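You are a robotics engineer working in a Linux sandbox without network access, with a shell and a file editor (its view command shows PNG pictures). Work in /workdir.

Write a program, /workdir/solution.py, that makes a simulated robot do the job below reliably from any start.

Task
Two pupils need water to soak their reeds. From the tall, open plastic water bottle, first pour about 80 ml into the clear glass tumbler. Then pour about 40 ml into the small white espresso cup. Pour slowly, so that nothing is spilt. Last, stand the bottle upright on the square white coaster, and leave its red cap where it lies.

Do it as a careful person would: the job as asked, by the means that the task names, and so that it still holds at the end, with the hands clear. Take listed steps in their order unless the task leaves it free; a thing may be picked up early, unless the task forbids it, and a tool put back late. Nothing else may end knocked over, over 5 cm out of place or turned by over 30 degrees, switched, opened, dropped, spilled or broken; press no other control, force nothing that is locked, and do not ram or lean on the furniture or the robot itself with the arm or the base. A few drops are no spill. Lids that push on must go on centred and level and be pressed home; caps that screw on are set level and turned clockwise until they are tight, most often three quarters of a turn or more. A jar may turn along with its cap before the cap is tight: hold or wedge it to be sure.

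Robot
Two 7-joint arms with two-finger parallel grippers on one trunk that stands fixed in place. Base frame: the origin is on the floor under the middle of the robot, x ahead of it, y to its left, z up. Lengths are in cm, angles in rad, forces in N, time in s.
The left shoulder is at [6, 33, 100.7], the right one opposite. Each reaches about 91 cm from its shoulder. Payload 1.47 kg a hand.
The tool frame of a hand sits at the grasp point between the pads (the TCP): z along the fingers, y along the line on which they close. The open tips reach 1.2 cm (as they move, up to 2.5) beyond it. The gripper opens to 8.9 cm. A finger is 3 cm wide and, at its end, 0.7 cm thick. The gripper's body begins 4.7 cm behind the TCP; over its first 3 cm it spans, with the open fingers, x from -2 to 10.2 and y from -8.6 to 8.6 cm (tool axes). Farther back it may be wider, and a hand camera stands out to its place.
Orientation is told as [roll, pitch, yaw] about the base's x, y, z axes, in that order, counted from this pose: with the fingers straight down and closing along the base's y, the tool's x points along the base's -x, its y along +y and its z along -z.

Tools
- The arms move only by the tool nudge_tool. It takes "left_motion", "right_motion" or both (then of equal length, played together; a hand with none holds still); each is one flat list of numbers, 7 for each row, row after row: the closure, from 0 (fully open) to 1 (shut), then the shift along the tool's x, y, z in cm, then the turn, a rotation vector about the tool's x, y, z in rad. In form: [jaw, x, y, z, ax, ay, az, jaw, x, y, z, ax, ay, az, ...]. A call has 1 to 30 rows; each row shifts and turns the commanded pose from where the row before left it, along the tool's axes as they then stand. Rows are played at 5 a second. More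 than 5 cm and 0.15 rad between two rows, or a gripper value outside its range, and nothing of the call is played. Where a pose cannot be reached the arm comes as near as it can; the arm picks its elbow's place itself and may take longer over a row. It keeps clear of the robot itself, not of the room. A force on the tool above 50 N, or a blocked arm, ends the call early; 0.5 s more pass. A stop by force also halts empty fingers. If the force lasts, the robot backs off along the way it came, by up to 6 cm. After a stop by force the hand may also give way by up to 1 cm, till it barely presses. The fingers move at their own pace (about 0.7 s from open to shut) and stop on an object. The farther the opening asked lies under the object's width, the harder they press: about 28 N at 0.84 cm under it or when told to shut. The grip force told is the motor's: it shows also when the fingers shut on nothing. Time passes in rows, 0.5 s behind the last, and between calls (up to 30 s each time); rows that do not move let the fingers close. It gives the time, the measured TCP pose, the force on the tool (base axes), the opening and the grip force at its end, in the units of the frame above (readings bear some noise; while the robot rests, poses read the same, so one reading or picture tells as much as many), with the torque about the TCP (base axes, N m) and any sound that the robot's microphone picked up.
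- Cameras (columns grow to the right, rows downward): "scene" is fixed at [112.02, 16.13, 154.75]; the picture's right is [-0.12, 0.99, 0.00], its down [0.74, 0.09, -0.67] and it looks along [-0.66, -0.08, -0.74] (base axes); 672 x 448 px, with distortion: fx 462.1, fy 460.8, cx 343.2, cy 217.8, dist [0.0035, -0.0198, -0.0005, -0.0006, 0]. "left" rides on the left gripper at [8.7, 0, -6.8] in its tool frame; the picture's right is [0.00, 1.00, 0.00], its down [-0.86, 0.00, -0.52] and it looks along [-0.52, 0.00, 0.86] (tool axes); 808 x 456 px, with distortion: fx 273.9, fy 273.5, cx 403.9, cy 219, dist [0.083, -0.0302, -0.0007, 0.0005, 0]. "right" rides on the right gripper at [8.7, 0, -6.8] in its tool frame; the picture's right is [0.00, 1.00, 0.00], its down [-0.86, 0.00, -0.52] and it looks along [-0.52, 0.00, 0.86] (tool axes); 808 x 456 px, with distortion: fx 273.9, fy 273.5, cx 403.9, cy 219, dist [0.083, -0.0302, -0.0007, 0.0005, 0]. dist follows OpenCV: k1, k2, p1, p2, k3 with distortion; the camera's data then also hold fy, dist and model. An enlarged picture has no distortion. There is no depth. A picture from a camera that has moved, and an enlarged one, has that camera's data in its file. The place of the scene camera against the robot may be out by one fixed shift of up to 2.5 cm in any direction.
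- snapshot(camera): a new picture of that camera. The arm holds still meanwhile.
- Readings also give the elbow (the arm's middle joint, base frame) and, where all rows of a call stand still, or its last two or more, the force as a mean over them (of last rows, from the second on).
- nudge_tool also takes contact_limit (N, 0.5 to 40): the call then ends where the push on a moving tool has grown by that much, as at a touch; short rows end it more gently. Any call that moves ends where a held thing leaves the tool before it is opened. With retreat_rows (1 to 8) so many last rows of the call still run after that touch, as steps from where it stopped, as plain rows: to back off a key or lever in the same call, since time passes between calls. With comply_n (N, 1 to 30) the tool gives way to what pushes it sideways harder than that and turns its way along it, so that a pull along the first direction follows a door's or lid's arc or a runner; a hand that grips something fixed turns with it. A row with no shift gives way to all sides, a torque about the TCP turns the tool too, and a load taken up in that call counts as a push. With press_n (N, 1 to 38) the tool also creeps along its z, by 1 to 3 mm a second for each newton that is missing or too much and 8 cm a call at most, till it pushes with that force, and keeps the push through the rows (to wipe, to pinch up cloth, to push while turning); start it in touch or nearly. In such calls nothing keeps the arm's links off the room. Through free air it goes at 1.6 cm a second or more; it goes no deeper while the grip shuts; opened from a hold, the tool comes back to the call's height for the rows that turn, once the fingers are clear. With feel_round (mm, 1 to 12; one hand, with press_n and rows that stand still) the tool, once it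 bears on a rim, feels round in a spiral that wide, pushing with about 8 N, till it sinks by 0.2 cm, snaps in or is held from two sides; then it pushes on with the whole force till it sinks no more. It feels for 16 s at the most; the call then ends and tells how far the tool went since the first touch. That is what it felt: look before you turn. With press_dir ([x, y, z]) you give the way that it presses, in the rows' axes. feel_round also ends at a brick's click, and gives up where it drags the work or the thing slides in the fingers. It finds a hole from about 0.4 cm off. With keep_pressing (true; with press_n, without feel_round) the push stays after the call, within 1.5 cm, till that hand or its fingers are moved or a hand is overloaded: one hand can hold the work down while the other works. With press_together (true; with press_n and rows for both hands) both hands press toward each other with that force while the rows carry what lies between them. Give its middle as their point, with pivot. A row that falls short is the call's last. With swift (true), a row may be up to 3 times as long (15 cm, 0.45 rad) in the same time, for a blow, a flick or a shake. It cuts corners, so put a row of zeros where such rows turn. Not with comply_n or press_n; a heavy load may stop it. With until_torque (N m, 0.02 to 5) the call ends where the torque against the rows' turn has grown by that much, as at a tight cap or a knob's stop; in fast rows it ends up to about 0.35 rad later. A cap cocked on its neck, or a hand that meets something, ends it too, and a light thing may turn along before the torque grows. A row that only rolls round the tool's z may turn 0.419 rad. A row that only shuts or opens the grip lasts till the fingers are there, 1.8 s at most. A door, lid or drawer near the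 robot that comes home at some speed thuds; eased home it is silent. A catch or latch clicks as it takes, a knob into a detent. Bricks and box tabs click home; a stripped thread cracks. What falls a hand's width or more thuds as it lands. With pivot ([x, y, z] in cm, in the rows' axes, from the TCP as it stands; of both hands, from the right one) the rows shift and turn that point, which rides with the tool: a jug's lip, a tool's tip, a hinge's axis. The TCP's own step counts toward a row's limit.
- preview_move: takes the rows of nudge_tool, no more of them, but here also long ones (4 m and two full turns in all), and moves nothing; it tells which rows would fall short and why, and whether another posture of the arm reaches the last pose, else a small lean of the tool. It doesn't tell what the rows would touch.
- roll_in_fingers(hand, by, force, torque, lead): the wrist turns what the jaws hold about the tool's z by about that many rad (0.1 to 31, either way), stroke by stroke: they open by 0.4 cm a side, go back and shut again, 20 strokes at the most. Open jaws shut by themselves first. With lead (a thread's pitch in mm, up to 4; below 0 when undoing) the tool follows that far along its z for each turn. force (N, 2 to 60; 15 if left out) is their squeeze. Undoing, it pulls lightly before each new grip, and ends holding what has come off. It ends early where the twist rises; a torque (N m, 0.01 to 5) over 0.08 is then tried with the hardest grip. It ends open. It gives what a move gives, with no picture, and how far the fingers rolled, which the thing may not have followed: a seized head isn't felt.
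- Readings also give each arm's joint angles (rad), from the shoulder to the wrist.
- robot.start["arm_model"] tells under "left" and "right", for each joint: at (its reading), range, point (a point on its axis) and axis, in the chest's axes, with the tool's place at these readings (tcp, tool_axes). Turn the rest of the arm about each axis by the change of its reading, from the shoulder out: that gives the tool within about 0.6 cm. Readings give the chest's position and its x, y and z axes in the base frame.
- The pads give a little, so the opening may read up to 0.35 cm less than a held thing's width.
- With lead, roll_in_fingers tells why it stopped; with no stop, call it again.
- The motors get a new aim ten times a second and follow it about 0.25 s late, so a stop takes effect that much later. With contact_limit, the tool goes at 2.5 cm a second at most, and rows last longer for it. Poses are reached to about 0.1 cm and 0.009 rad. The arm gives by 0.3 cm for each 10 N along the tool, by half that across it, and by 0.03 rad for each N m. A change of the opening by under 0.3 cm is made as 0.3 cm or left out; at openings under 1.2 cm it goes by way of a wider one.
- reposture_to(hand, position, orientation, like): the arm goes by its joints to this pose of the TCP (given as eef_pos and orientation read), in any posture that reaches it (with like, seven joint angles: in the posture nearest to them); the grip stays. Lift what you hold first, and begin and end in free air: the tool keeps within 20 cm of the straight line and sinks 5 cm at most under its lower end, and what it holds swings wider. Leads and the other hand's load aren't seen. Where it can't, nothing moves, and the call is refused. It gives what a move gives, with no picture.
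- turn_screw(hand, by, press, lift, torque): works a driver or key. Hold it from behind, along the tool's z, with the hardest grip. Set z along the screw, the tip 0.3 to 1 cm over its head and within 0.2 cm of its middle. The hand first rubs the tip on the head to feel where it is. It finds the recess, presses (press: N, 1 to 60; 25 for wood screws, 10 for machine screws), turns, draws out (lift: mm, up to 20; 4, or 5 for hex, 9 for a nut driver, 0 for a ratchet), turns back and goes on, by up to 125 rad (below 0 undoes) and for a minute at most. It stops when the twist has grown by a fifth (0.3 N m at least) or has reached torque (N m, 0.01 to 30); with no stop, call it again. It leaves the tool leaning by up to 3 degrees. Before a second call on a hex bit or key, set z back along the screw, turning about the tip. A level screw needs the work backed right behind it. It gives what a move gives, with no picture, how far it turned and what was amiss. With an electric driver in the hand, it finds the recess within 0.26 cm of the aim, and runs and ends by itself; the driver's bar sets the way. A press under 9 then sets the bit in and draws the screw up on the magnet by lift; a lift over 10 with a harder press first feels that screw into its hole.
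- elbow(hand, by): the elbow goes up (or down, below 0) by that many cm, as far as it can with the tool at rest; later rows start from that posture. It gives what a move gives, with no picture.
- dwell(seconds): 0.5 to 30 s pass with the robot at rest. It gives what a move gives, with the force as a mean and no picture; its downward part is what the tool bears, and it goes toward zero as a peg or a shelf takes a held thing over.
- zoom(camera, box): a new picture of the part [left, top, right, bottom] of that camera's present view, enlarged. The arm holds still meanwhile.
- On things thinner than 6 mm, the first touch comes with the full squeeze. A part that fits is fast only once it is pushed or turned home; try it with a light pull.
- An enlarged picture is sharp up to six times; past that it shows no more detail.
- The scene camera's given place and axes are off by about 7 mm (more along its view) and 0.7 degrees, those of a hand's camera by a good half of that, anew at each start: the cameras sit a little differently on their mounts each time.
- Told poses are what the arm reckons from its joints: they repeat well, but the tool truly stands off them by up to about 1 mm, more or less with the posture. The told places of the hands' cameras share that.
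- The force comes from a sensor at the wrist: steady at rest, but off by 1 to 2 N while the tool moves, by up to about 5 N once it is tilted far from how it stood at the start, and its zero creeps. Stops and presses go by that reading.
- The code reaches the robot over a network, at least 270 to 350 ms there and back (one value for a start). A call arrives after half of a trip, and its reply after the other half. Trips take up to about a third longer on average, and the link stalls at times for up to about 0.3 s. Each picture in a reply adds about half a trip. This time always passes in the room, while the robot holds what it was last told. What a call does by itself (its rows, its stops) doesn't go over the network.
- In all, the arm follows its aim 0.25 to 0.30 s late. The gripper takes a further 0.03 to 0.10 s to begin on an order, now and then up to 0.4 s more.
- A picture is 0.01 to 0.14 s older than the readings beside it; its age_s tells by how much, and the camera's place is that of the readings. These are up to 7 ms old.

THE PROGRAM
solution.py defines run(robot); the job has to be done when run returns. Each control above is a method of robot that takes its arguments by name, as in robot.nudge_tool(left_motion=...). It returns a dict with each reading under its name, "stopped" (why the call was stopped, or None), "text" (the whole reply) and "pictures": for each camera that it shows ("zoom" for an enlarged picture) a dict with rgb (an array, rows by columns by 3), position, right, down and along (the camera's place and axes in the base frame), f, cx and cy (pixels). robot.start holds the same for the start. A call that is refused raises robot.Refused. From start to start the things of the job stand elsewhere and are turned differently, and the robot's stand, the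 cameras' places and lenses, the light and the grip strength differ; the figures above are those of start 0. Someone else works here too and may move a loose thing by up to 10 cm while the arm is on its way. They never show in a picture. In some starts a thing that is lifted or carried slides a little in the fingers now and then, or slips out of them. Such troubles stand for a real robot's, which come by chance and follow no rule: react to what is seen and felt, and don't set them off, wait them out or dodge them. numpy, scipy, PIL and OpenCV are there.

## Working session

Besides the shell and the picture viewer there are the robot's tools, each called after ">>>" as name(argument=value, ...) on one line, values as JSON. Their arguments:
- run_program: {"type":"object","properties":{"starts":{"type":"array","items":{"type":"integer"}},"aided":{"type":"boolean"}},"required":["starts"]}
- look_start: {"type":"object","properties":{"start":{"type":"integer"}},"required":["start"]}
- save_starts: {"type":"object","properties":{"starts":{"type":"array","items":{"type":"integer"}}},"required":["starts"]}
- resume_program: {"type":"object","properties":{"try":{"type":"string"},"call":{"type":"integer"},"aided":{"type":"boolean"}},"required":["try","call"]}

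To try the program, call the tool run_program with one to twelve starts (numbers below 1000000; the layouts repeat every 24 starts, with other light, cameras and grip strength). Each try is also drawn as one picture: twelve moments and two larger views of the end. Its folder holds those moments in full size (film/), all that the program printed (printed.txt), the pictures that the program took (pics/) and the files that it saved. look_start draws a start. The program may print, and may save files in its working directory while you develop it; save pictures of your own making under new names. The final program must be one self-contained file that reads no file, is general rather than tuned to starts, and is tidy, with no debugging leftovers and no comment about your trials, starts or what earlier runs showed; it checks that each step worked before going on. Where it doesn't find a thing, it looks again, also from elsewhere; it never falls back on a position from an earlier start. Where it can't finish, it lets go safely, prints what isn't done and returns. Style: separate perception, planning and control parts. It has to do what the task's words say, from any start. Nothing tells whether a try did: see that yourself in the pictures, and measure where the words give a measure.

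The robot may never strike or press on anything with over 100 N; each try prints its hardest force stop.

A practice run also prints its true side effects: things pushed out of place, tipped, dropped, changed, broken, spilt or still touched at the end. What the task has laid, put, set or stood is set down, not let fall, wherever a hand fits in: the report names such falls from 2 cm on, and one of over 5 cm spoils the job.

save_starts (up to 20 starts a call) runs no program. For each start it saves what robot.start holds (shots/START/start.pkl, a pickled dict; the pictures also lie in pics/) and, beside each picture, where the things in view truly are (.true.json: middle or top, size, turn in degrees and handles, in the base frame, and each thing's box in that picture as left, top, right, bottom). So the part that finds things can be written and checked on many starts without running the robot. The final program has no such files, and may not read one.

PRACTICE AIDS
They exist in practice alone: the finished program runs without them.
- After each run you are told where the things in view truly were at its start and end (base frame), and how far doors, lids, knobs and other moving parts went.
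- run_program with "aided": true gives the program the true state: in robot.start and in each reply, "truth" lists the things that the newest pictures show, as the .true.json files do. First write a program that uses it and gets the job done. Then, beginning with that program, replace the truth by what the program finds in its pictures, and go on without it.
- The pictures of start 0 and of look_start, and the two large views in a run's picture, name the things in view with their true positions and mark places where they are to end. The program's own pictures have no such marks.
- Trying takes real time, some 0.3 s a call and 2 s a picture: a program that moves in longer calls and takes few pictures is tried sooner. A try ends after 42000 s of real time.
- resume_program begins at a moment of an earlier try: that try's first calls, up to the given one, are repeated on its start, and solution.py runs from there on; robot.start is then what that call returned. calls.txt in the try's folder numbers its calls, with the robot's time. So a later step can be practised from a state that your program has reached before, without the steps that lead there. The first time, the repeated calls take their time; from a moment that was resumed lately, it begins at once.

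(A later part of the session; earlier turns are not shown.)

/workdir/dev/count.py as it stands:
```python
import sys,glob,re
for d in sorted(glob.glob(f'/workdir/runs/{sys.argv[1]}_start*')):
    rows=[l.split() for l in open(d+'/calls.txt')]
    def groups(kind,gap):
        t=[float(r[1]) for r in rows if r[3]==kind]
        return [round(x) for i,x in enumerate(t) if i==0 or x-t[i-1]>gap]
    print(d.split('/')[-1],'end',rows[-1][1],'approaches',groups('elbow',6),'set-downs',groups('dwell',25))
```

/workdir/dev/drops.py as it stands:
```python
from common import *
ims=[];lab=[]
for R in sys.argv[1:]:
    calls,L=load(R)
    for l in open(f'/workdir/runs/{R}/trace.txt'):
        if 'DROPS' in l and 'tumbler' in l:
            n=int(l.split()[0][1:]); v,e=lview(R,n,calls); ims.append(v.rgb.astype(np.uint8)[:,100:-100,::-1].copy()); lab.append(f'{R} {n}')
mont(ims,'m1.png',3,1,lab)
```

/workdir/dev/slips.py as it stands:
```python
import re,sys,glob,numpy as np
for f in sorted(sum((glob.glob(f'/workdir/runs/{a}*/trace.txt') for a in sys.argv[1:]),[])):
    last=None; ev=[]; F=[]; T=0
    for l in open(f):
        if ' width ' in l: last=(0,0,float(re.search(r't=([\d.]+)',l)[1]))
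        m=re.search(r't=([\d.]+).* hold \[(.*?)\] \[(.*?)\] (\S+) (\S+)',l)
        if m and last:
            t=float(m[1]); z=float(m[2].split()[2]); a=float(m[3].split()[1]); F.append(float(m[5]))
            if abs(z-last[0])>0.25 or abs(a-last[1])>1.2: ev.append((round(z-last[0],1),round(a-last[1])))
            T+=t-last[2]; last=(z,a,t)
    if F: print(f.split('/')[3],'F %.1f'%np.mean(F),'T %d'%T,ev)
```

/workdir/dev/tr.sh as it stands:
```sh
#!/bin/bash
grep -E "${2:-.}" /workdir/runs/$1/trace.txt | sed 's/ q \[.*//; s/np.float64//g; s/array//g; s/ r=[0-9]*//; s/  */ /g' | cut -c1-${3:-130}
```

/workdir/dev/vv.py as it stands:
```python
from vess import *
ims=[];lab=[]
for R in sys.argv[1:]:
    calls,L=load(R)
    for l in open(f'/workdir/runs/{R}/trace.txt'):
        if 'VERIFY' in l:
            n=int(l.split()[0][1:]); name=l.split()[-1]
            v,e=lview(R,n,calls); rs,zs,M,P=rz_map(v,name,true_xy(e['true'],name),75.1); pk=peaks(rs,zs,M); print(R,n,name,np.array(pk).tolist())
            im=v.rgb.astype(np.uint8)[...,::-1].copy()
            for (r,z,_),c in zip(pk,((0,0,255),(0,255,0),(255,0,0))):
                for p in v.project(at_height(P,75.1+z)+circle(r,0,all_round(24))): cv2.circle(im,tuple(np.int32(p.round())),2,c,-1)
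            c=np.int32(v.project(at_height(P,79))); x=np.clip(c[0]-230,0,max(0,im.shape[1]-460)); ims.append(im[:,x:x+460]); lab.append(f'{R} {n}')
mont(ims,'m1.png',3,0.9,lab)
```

>>> run_program(starts=[381343,44,38,45131,47,39,54,881568], aided=true)

```text
start 381343: the program ran to its end; ended at 305 s after 124 calls; force stops 0; side effects: none; picture: runs/021_start381343/film.png
truly, at the start (base frame, cm): water bottle middle [79.8, -1.5, 85.6], turned -27.0 degrees; tumbler middle [85.0, 9.3, 79.9], turned -34.0 degrees; espresso cup middle [87.7, 26.1, 78.1], turned -92.0 degrees; coaster middle [57.3, -2.8, 75.1], turned 57.0 degrees; glasses case middle [66.1, 7.4, 76.8], turned 53.0 degrees; cork phone stand middle [64.3, -12.7, 81.6], turned 60.0 degrees
truly, at the end (base frame, cm): water bottle middle [57.4, -2.8, 85.9], turned -37.0 degrees; tumbler middle [85.0, 9.3, 79.9], turned -34.0 degrees; espresso cup middle [87.7, 26.1, 78.1], turned -92.0 degrees; coaster middle [57.3, -2.8, 75.1], turned 57.0 degrees; glasses case middle [66.1, 7.4, 76.8], turned 53.0 degrees; mouse mat middle [87.7, 15.5, 75.1], turned 45.0 degrees
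truly, parts that move: black laptop end key slides from 0 (shut) to 2 (open) mm: -0 at the start, -0 to -0 on the way, -0 at the end; black laptop send key slides from 0 (shut) to 2 (open) mm: -0 at the start, -0 to -0 on the way, -0 at the end; black laptop backup key slides from 0 (shut) to 2 (open) mm: -0 at the start, -0 to -0 on the way, -0 at the end; black laptop print key slides from 0 (shut) to 2 (open) mm: -0 at the start, -0 to -0 on the way, -0 at the end; black laptop right key slides from 0 (shut) to 2 (open) mm: -0 at the start, -0 to -0 on the way, -0 at the end; black laptop power button slides from 0 (shut) to 2 (open) mm: -0 at the start, -0 to -0 on the way, -0 at the end; black laptop down key slides from 0 (shut) to 2 (open) mm: -0 at the start, -0 to -0 on the way, -0 at the end; gaming chair left armrest slides from 0 (shut) to 70 (open) mm: -0 at the start, -0 to -0 on the way, -0 at the end
Done: 80 ml into the tumbler (75 ml poured).
Done: 40 ml into the cup (42 ml poured).
Done: the bottle stood on the coaster.
real 1994 sim 303.7

start 44: the program ran to its end; ended at 309 s after 124 calls; force stops 0; side effects: none; picture: runs/021_start44/film.png
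truly, at the start (base frame, cm): water bottle middle [70.4, 3.8, 85.6], turned -39.0 degrees; tumbler middle [93.4, 19.6, 79.9], turned -65.0 degrees; espresso cup middle [83.3, 24.5, 78.1], turned -43.0 degrees; coaster middle [49.4, -1.8, 75.1], turned 120.0 degrees; cork phone stand middle [60.8, -9.2, 81.6], turned 60.0 degrees
truly, at the end (base frame, cm): water bottle middle [49.3, -2.0, 85.9], turned -61.0 degrees; tumbler middle [93.4, 19.6, 79.9], turned -65.0 degrees; espresso cup middle [83.3, 24.5, 78.1], turned -43.0 degrees; coaster middle [49.4, -1.8, 75.1], turned 120.0 degrees; glasses case middle [62.6, 10.9, 76.8], turned 53.0 degrees; mouse mat middle [84.1, 19.1, 75.1], turned 45.0 degrees
truly, parts that move: black laptop power button slides from 0 (shut) to 2 (open) mm: -0 at the start, -0 to -0 on the way, -0 at the end; black laptop print key slides from 0 (shut) to 2 (open) mm: -0 at the start, -0 to -0 on the way, -0 at the end; black laptop backup key slides from 0 (shut) to 2 (open) mm: -0 at the start, -0 to -0 on the way, -0 at the end; black laptop send key slides from 0 (shut) to 2 (open) mm: -0 at the start, -0 to -0 on the way, -0 at the end; black laptop end key slides from 0 (shut) to 2 (open) mm: -0 at the start, -0 to -0 on the way, -0 at the end; black laptop delete key slides from 0 (shut) to 2 (open) mm: -0 at the start, -0 to -0 on the way, -0 at the end; black laptop right key slides from 0 (shut) to 2 (open) mm: -0 at the start, -0 to -0 on the way, -0 at the end; gaming chair left armrest slides from 0 (shut) to 70 (open) mm: -0 at the start, -0 to -0 on the way, -0 at the end
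Done: 80 ml into the tumbler (77 ml poured).
Done: 40 ml into the cup (40 ml poured).
Done: the bottle stood on the coaster.
real 1867 sim 307.6

start 38: the program ran to its end; ended at 658 s after 300 calls; force stops 0; side effects: none; picture: runs/021_start38/film.png
truly, at the start (base frame, cm): water bottle middle [65.8, -1.3, 85.6], turned 169.0 degrees; tumbler middle [81.0, 20.9, 79.9], turned 111.0 degrees; espresso cup middle [91.3, 14.8, 78.1], turned -119.0 degrees; coaster middle [50.2, -2.8, 75.1], turned 57.0 degrees; cork phone stand middle [57.3, -12.7, 81.6], turned 60.0 degrees
truly, at the end (base frame, cm): water bottle middle [50.6, -3.0, 85.9], turned 155.0 degrees; tumbler middle [81.0, 20.9, 79.9], turned 111.0 degrees; espresso cup middle [91.3, 14.8, 78.1], turned -119.0 degrees; coaster middle [50.2, -2.8, 75.1], turned 57.0 degrees; mouse mat middle [80.6, 15.6, 75.1], turned 45.0 degrees; glasses case middle [59.0, 7.4, 76.8], turned 53.0 degrees; bottle cap middle [78.5, -6.4, 75.8], turned 45.0 degrees
truly, parts that move: black laptop print key slides from 0 (shut) to 2 (open) mm: -0 at the start, -0 to -0 on the way, -0 at the end; black laptop backup key slides from 0 (shut) to 2 (open) mm: -0 at the start, -0 to -0 on the way, -0 at the end; black laptop power button slides from 0 (shut) to 2 (open) mm: -0 at the start, -0 to -0 on the way, -0 at the end; black laptop send key slides from 0 (shut) to 2 (open) mm: -0 at the start, -0 to -0 on the way, -0 at the end; black laptop end key slides from 0 (shut) to 2 (open) mm: -0 at the start, -0 to -0 on the way, -0 at the end; black laptop right key slides from 0 (shut) to 2 (open) mm: -0 at the start, -0 to -0 on the way, -0 at the end; black laptop delete key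 slides from 0 (shut) to 2 (open) mm: -0 at the start, -0 to -0 on the way, -0 at the end; black laptop enter key slides from 0 (shut) to 2 (open) mm: -0 at the start, -0 to -0 on the way, -0 at the end
Done: 80 ml into the tumbler (78 ml poured).
Done: 40 ml into the cup (40 ml poured).
Done: the bottle stood on the coaster.
real 2715 sim 655.5

start 45131: the program ran to its end; ended at 303 s after 124 calls; force stops 0; side effects: none; picture: runs/021_start45131/film.png
truly, at the start (base frame, cm): water bottle middle [69.1, 2.9, 85.6], turned -123.0 degrees; tumbler middle [87.8, 20.8, 79.9], turned 57.0 degrees; espresso cup middle [75.7, 13.1, 78.1], turned -146.0 degrees; coaster middle [47.2, -3.7, 75.1], turned 131.0 degrees; cork phone stand middle [57.3, -12.7, 81.6], turned 60.0 degrees; glasses case middle [59.0, 7.4, 76.8], turned 53.0 degrees
truly, at the end (base frame, cm): water bottle middle [47.0, -3.8, 85.9], turned -148.0 degrees; tumbler middle [87.8, 20.8, 79.9], turned 57.0 degrees; espresso cup middle [75.7, 13.1, 78.1], turned -146.0 degrees; coaster middle [47.2, -3.7, 75.1], turned 131.0 degrees; glasses case middle [59.0, 7.4, 76.8], turned 53.0 degrees; mouse mat middle [80.6, 15.5, 75.1], turned 45.0 degrees
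truly, parts that move: black laptop print key slides from 0 (shut) to 2 (open) mm: -0 at the start, -0 to -0 on the way, -0 at the end; black laptop backup key slides from 0 (shut) to 2 (open) mm: -0 at the start, -0 to -0 on the way, -0 at the end; black laptop power button slides from 0 (shut) to 2 (open) mm: -0 at the start, -0 to -0 on the way, -0 at the end; black laptop send key slides from 0 (shut) to 2 (open) mm: -0 at the start, -0 to -0 on the way, -0 at the end; black laptop end key slides from 0 (shut) to 2 (open) mm: -0 at the start, -0 to -0 on the way, -0 at the end; black laptop right key slides from 0 (shut) to 2 (open) mm: -0 at the start, -0 to -0 on the way, -0 at the end; black laptop delete key slides from 0 (shut) to 2 (open) mm: -0 at the start, -0 to -0 on the way, -0 at the end; gaming chair left armrest slides from 0 (shut) to 70 (open) mm: -0 at the start, -0 to -0 on the way, -0 at the end
Done: 80 ml into the tumbler (77 ml poured).
Done: 40 ml into the cup (39 ml poured).
Done: the bottle stood on the coaster.
real 1994 sim 301.6

start 47: the program ran to its end; ended at 522 s after 268 calls; force stops 0; side effects: none; picture: runs/021_start47/film.png
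truly, at the start (base frame, cm): water bottle middle [67.2, 4.9, 85.6], turned 45.0 degrees; tumbler middle [70.9, 22.7, 79.9], turned 8.0 degrees; espresso cup middle [87.1, 21.0, 78.1], turned 13.0 degrees; coaster middle [46.7, 0.7, 75.1], turned 57.0 degrees; cork phone stand middle [53.7, -9.2, 81.6], turned 60.0 degrees; glasses case middle [55.5, 10.9, 76.8], turned 53.0 degrees
truly, at the end (base frame, cm): water bottle middle [46.6, 0.5, 85.9], turned 28.0 degrees; tumbler middle [70.9, 22.7, 79.9], turned 8.0 degrees; espresso cup middle [87.1, 21.0, 78.1], turned 13.0 degrees; coaster middle [46.7, 0.7, 75.1], turned 57.0 degrees; mouse mat middle [77.1, 19.1, 75.1], turned 45.0 degrees; glasses case middle [55.5, 10.9, 76.8], turned 53.0 degrees; bottle cap middle [75.0, -2.8, 75.8], turned 45.0 degrees
truly, parts that move: black laptop print key slides from 0 (shut) to 2 (open) mm: -0 at the start, -0 to -0 on the way, -0 at the end; black laptop backup key slides from 0 (shut) to 2 (open) mm: -0 at the start, -0 to -0 on the way, -0 at the end; black laptop power button slides from 0 (shut) to 2 (open) mm: -0 at the start, -0 to -0 on the way, -0 at the end; black laptop send key slides from 0 (shut) to 2 (open) mm: -0 at the start, -0 to -0 on the way, -0 at the end; black laptop end key slides from 0 (shut) to 2 (open) mm: -0 at the start, -0 to -0 on the way, -0 at the end; black laptop right key slides from 0 (shut) to 2 (open) mm: -0 at the start, -0 to -0 on the way, -0 at the end; black laptop lid turns from 0 (shut) to 130 (open) degrees: 101 at the start, 101 to 101 on the way, 101 at the end; black laptop delete key slides from 0 (shut) to 2 (open) mm: -0 at the start, -0 to -0 on the way, -0 at the end
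Done: 80 ml into the tumbler (81 ml poured).
Done: 40 ml into the cup (41 ml poured).
Done: the bottle stood on the coaster.
real 2582 sim 520.9

start 39: the program ran to its end; ended at 474 s after 248 calls; force stops 0; side effects: none; picture: runs/021_start39/film.png
truly, at the start (base frame, cm): water bottle middle [68.2, -2.1, 85.6], turned 72.0 degrees; tumbler middle [76.2, 6.0, 79.9], turned 39.0 degrees; espresso cup middle [77.8, 19.1, 78.1], turned 111.0 degrees; coaster middle [50.2, -2.8, 75.1], turned 57.0 degrees; glasses case middle [59.0, 7.4, 76.8], turned 53.0 degrees; cork phone stand middle [57.3, -12.7, 81.6], turned 60.0 degrees
truly, at the end (base frame, cm): water bottle middle [50.1, -2.9, 85.9], turned 66.0 degrees; tumbler middle [76.2, 6.0, 79.9], turned 39.0 degrees; espresso cup middle [77.8, 19.1, 78.1], turned 111.0 degrees; coaster middle [50.2, -2.8, 75.1], turned 57.0 degrees; glasses case middle [59.0, 7.4, 76.8], turned 53.0 degrees; mouse mat middle [80.6, 15.5, 75.1], turned 45.0 degrees
truly, parts that move: black laptop print key slides from 0 (shut) to 2 (open) mm: -0 at the start, -0 to -0 on the way, -0 at the end; black laptop backup key slides from 0 (shut) to 2 (open) mm: -0 at the start, -0 to -0 on the way, -0 at the end; black laptop power button slides from 0 (shut) to 2 (open) mm: -0 at the start, -0 to -0 on the way, -0 at the end; black laptop send key slides from 0 (shut) to 2 (open) mm: -0 at the start, -0 to -0 on the way, -0 at the end; black laptop end key slides from 0 (shut) to 2 (open) mm: -0 at the start, -0 to -0 on the way, -0 at the end; black laptop right key slides from 0 (shut) to 2 (open) mm: -0 at the start, -0 to -0 on the way, -0 at the end; black laptop delete key slides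 from 0 (shut) to 2 (open) mm: -0 at the start, -0 to -0 on the way, -0 at the end; black laptop down key slides from 0 (shut) to 2 (open) mm: -0 at the start, -0 to -0 on the way, -0 at the end
Setback: the bottle slipped out of the fingers.
Done: 80 ml into the tumbler (74 ml poured).
Done: 40 ml into the cup (42 ml poured).
Done: the bottle stood on the coaster.
real 2176 sim 472.7

start 54: the program ran to its end; ended at 963 s after 513 calls; force stops 0; side effects: none; picture: runs/021_start54/film.png
truly, at the start (base frame, cm): water bottle middle [67.9, -1.3, 85.6], turned 117.0 degrees; tumbler middle [78.4, 9.0, 79.9], turned -152.0 degrees; espresso cup middle [81.9, 24.7, 78.1], turned -138.0 degrees; coaster middle [50.2, -2.8, 75.1], turned 57.0 degrees; glasses case middle [59.0, 7.4, 76.8], turned 53.0 degrees; cork phone stand middle [57.3, -12.7, 81.6], turned 60.0 degrees
truly, at the end (base frame, cm): water bottle middle [50.0, -2.6, 85.9], turned 95.0 degrees; tumbler middle [78.4, 9.0, 79.9], turned -152.0 degrees; espresso cup middle [81.9, 24.7, 78.1], turned -138.0 degrees; coaster middle [50.2, -2.8, 75.1], turned 57.0 degrees; mouse mat middle [80.6, 15.5, 75.1], turned 45.0 degrees; glasses case middle [59.0, 7.4, 76.8], turned 53.0 degrees
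truly, parts that move: black laptop print key slides from 0 (shut) to 2 (open) mm: -0 at the start, -0 to -0 on the way, -0 at the end; black laptop backup key slides from 0 (shut) to 2 (open) mm: -0 at the start, -0 to -0 on the way, -0 at the end; black laptop power button slides from 0 (shut) to 2 (open) mm: -0 at the start, -0 to -0 on the way, -0 at the end; black laptop send key slides from 0 (shut) to 2 (open) mm: -0 at the start, -0 to -0 on the way, -0 at the end; black laptop end key slides from 0 (shut) to 2 (open) mm: -0 at the start, -0 to -0 on the way, -0 at the end; black laptop right key slides from 0 (shut) to 2 (open) mm: -0 at the start, -0 to -0 on the way, -0 at the end; black laptop delete key slides from 0 (shut) to 2 (open) mm: -0 at the start, -0 to -0 on the way, -0 at the end; gaming chair left armrest slides from 0 (shut) to 70 (open) mm: -0 at the start, -0 to -0 on the way, -0 at the end
Done: 80 ml into the tumbler (83 ml poured).
Done: 40 ml into the cup (45 ml poured).
Done: the bottle stood on the coaster.
real 2960 sim 960.9

start 881568: the program ran to its end; ended at 300 s after 124 calls; force stops 0; side effects: none; picture: runs/021_start881568/film.png
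truly, at the start (base frame, cm): water bottle middle [64.2, 3.0, 85.6], turned 117.0 degrees; tumbler middle [85.3, 23.5, 79.9], turned 139.0 degrees; espresso cup middle [68.3, 16.8, 78.1], turned 133.0 degrees; coaster middle [46.7, 0.7, 75.1], turned 57.0 degrees; cork phone stand middle [53.7, -9.2, 81.6], turned 60.0 degrees; glasses case middle [55.5, 10.9, 76.8], turned 53.0 degrees; computer mouse middle [66.5, -10.6, 76.8], turned 145.0 degrees
truly, at the end (base frame, cm): water bottle middle [46.8, 0.7, 85.9], turned 122.0 degrees; tumbler middle [85.3, 23.5, 79.9], turned 139.0 degrees; espresso cup middle [68.3, 16.8, 78.1], turned 133.0 degrees; coaster middle [46.7, 0.7, 75.1], turned 57.0 degrees; glasses case middle [55.5, 10.9, 76.8], turned 53.0 degrees; mouse mat middle [77.1, 19.1, 75.1], turned 45.0 degrees
truly, parts that move: black laptop print key slides from 0 (shut) to 2 (open) mm: -0 at the start, -0 to -0 on the way, -0 at the end; black laptop backup key slides from 0 (shut) to 2 (open) mm: -0 at the start, -0 to -0 on the way, -0 at the end; black laptop power button slides from 0 (shut) to 2 (open) mm: -0 at the start, -0 to -0 on the way, -0 at the end; black laptop send key slides from 0 (shut) to 2 (open) mm: -0 at the start, -0 to -0 on the way, -0 at the end; black laptop end key slides from 0 (shut) to 2 (open) mm: -0 at the start, -0 to -0 on the way, -0 at the end; black laptop right key slides from 0 (shut) to 2 (open) mm: -0 at the start, -0 to -0 on the way, -0 at the end; black laptop lid turns from 0 (shut) to 130 (open) degrees: 101 at the start, 101 to 101 on the way, 101 at the end; black laptop delete key slides from 0 (shut) to 2 (open) mm: -0 at the start, -0 to -0 on the way, -0 at the end
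Done: 80 ml into the tumbler (76 ml poured).
Done: 40 ml into the cup (39 ml poured).
Done: the bottle stood on the coaster.
real 1989 sim 298.0
```

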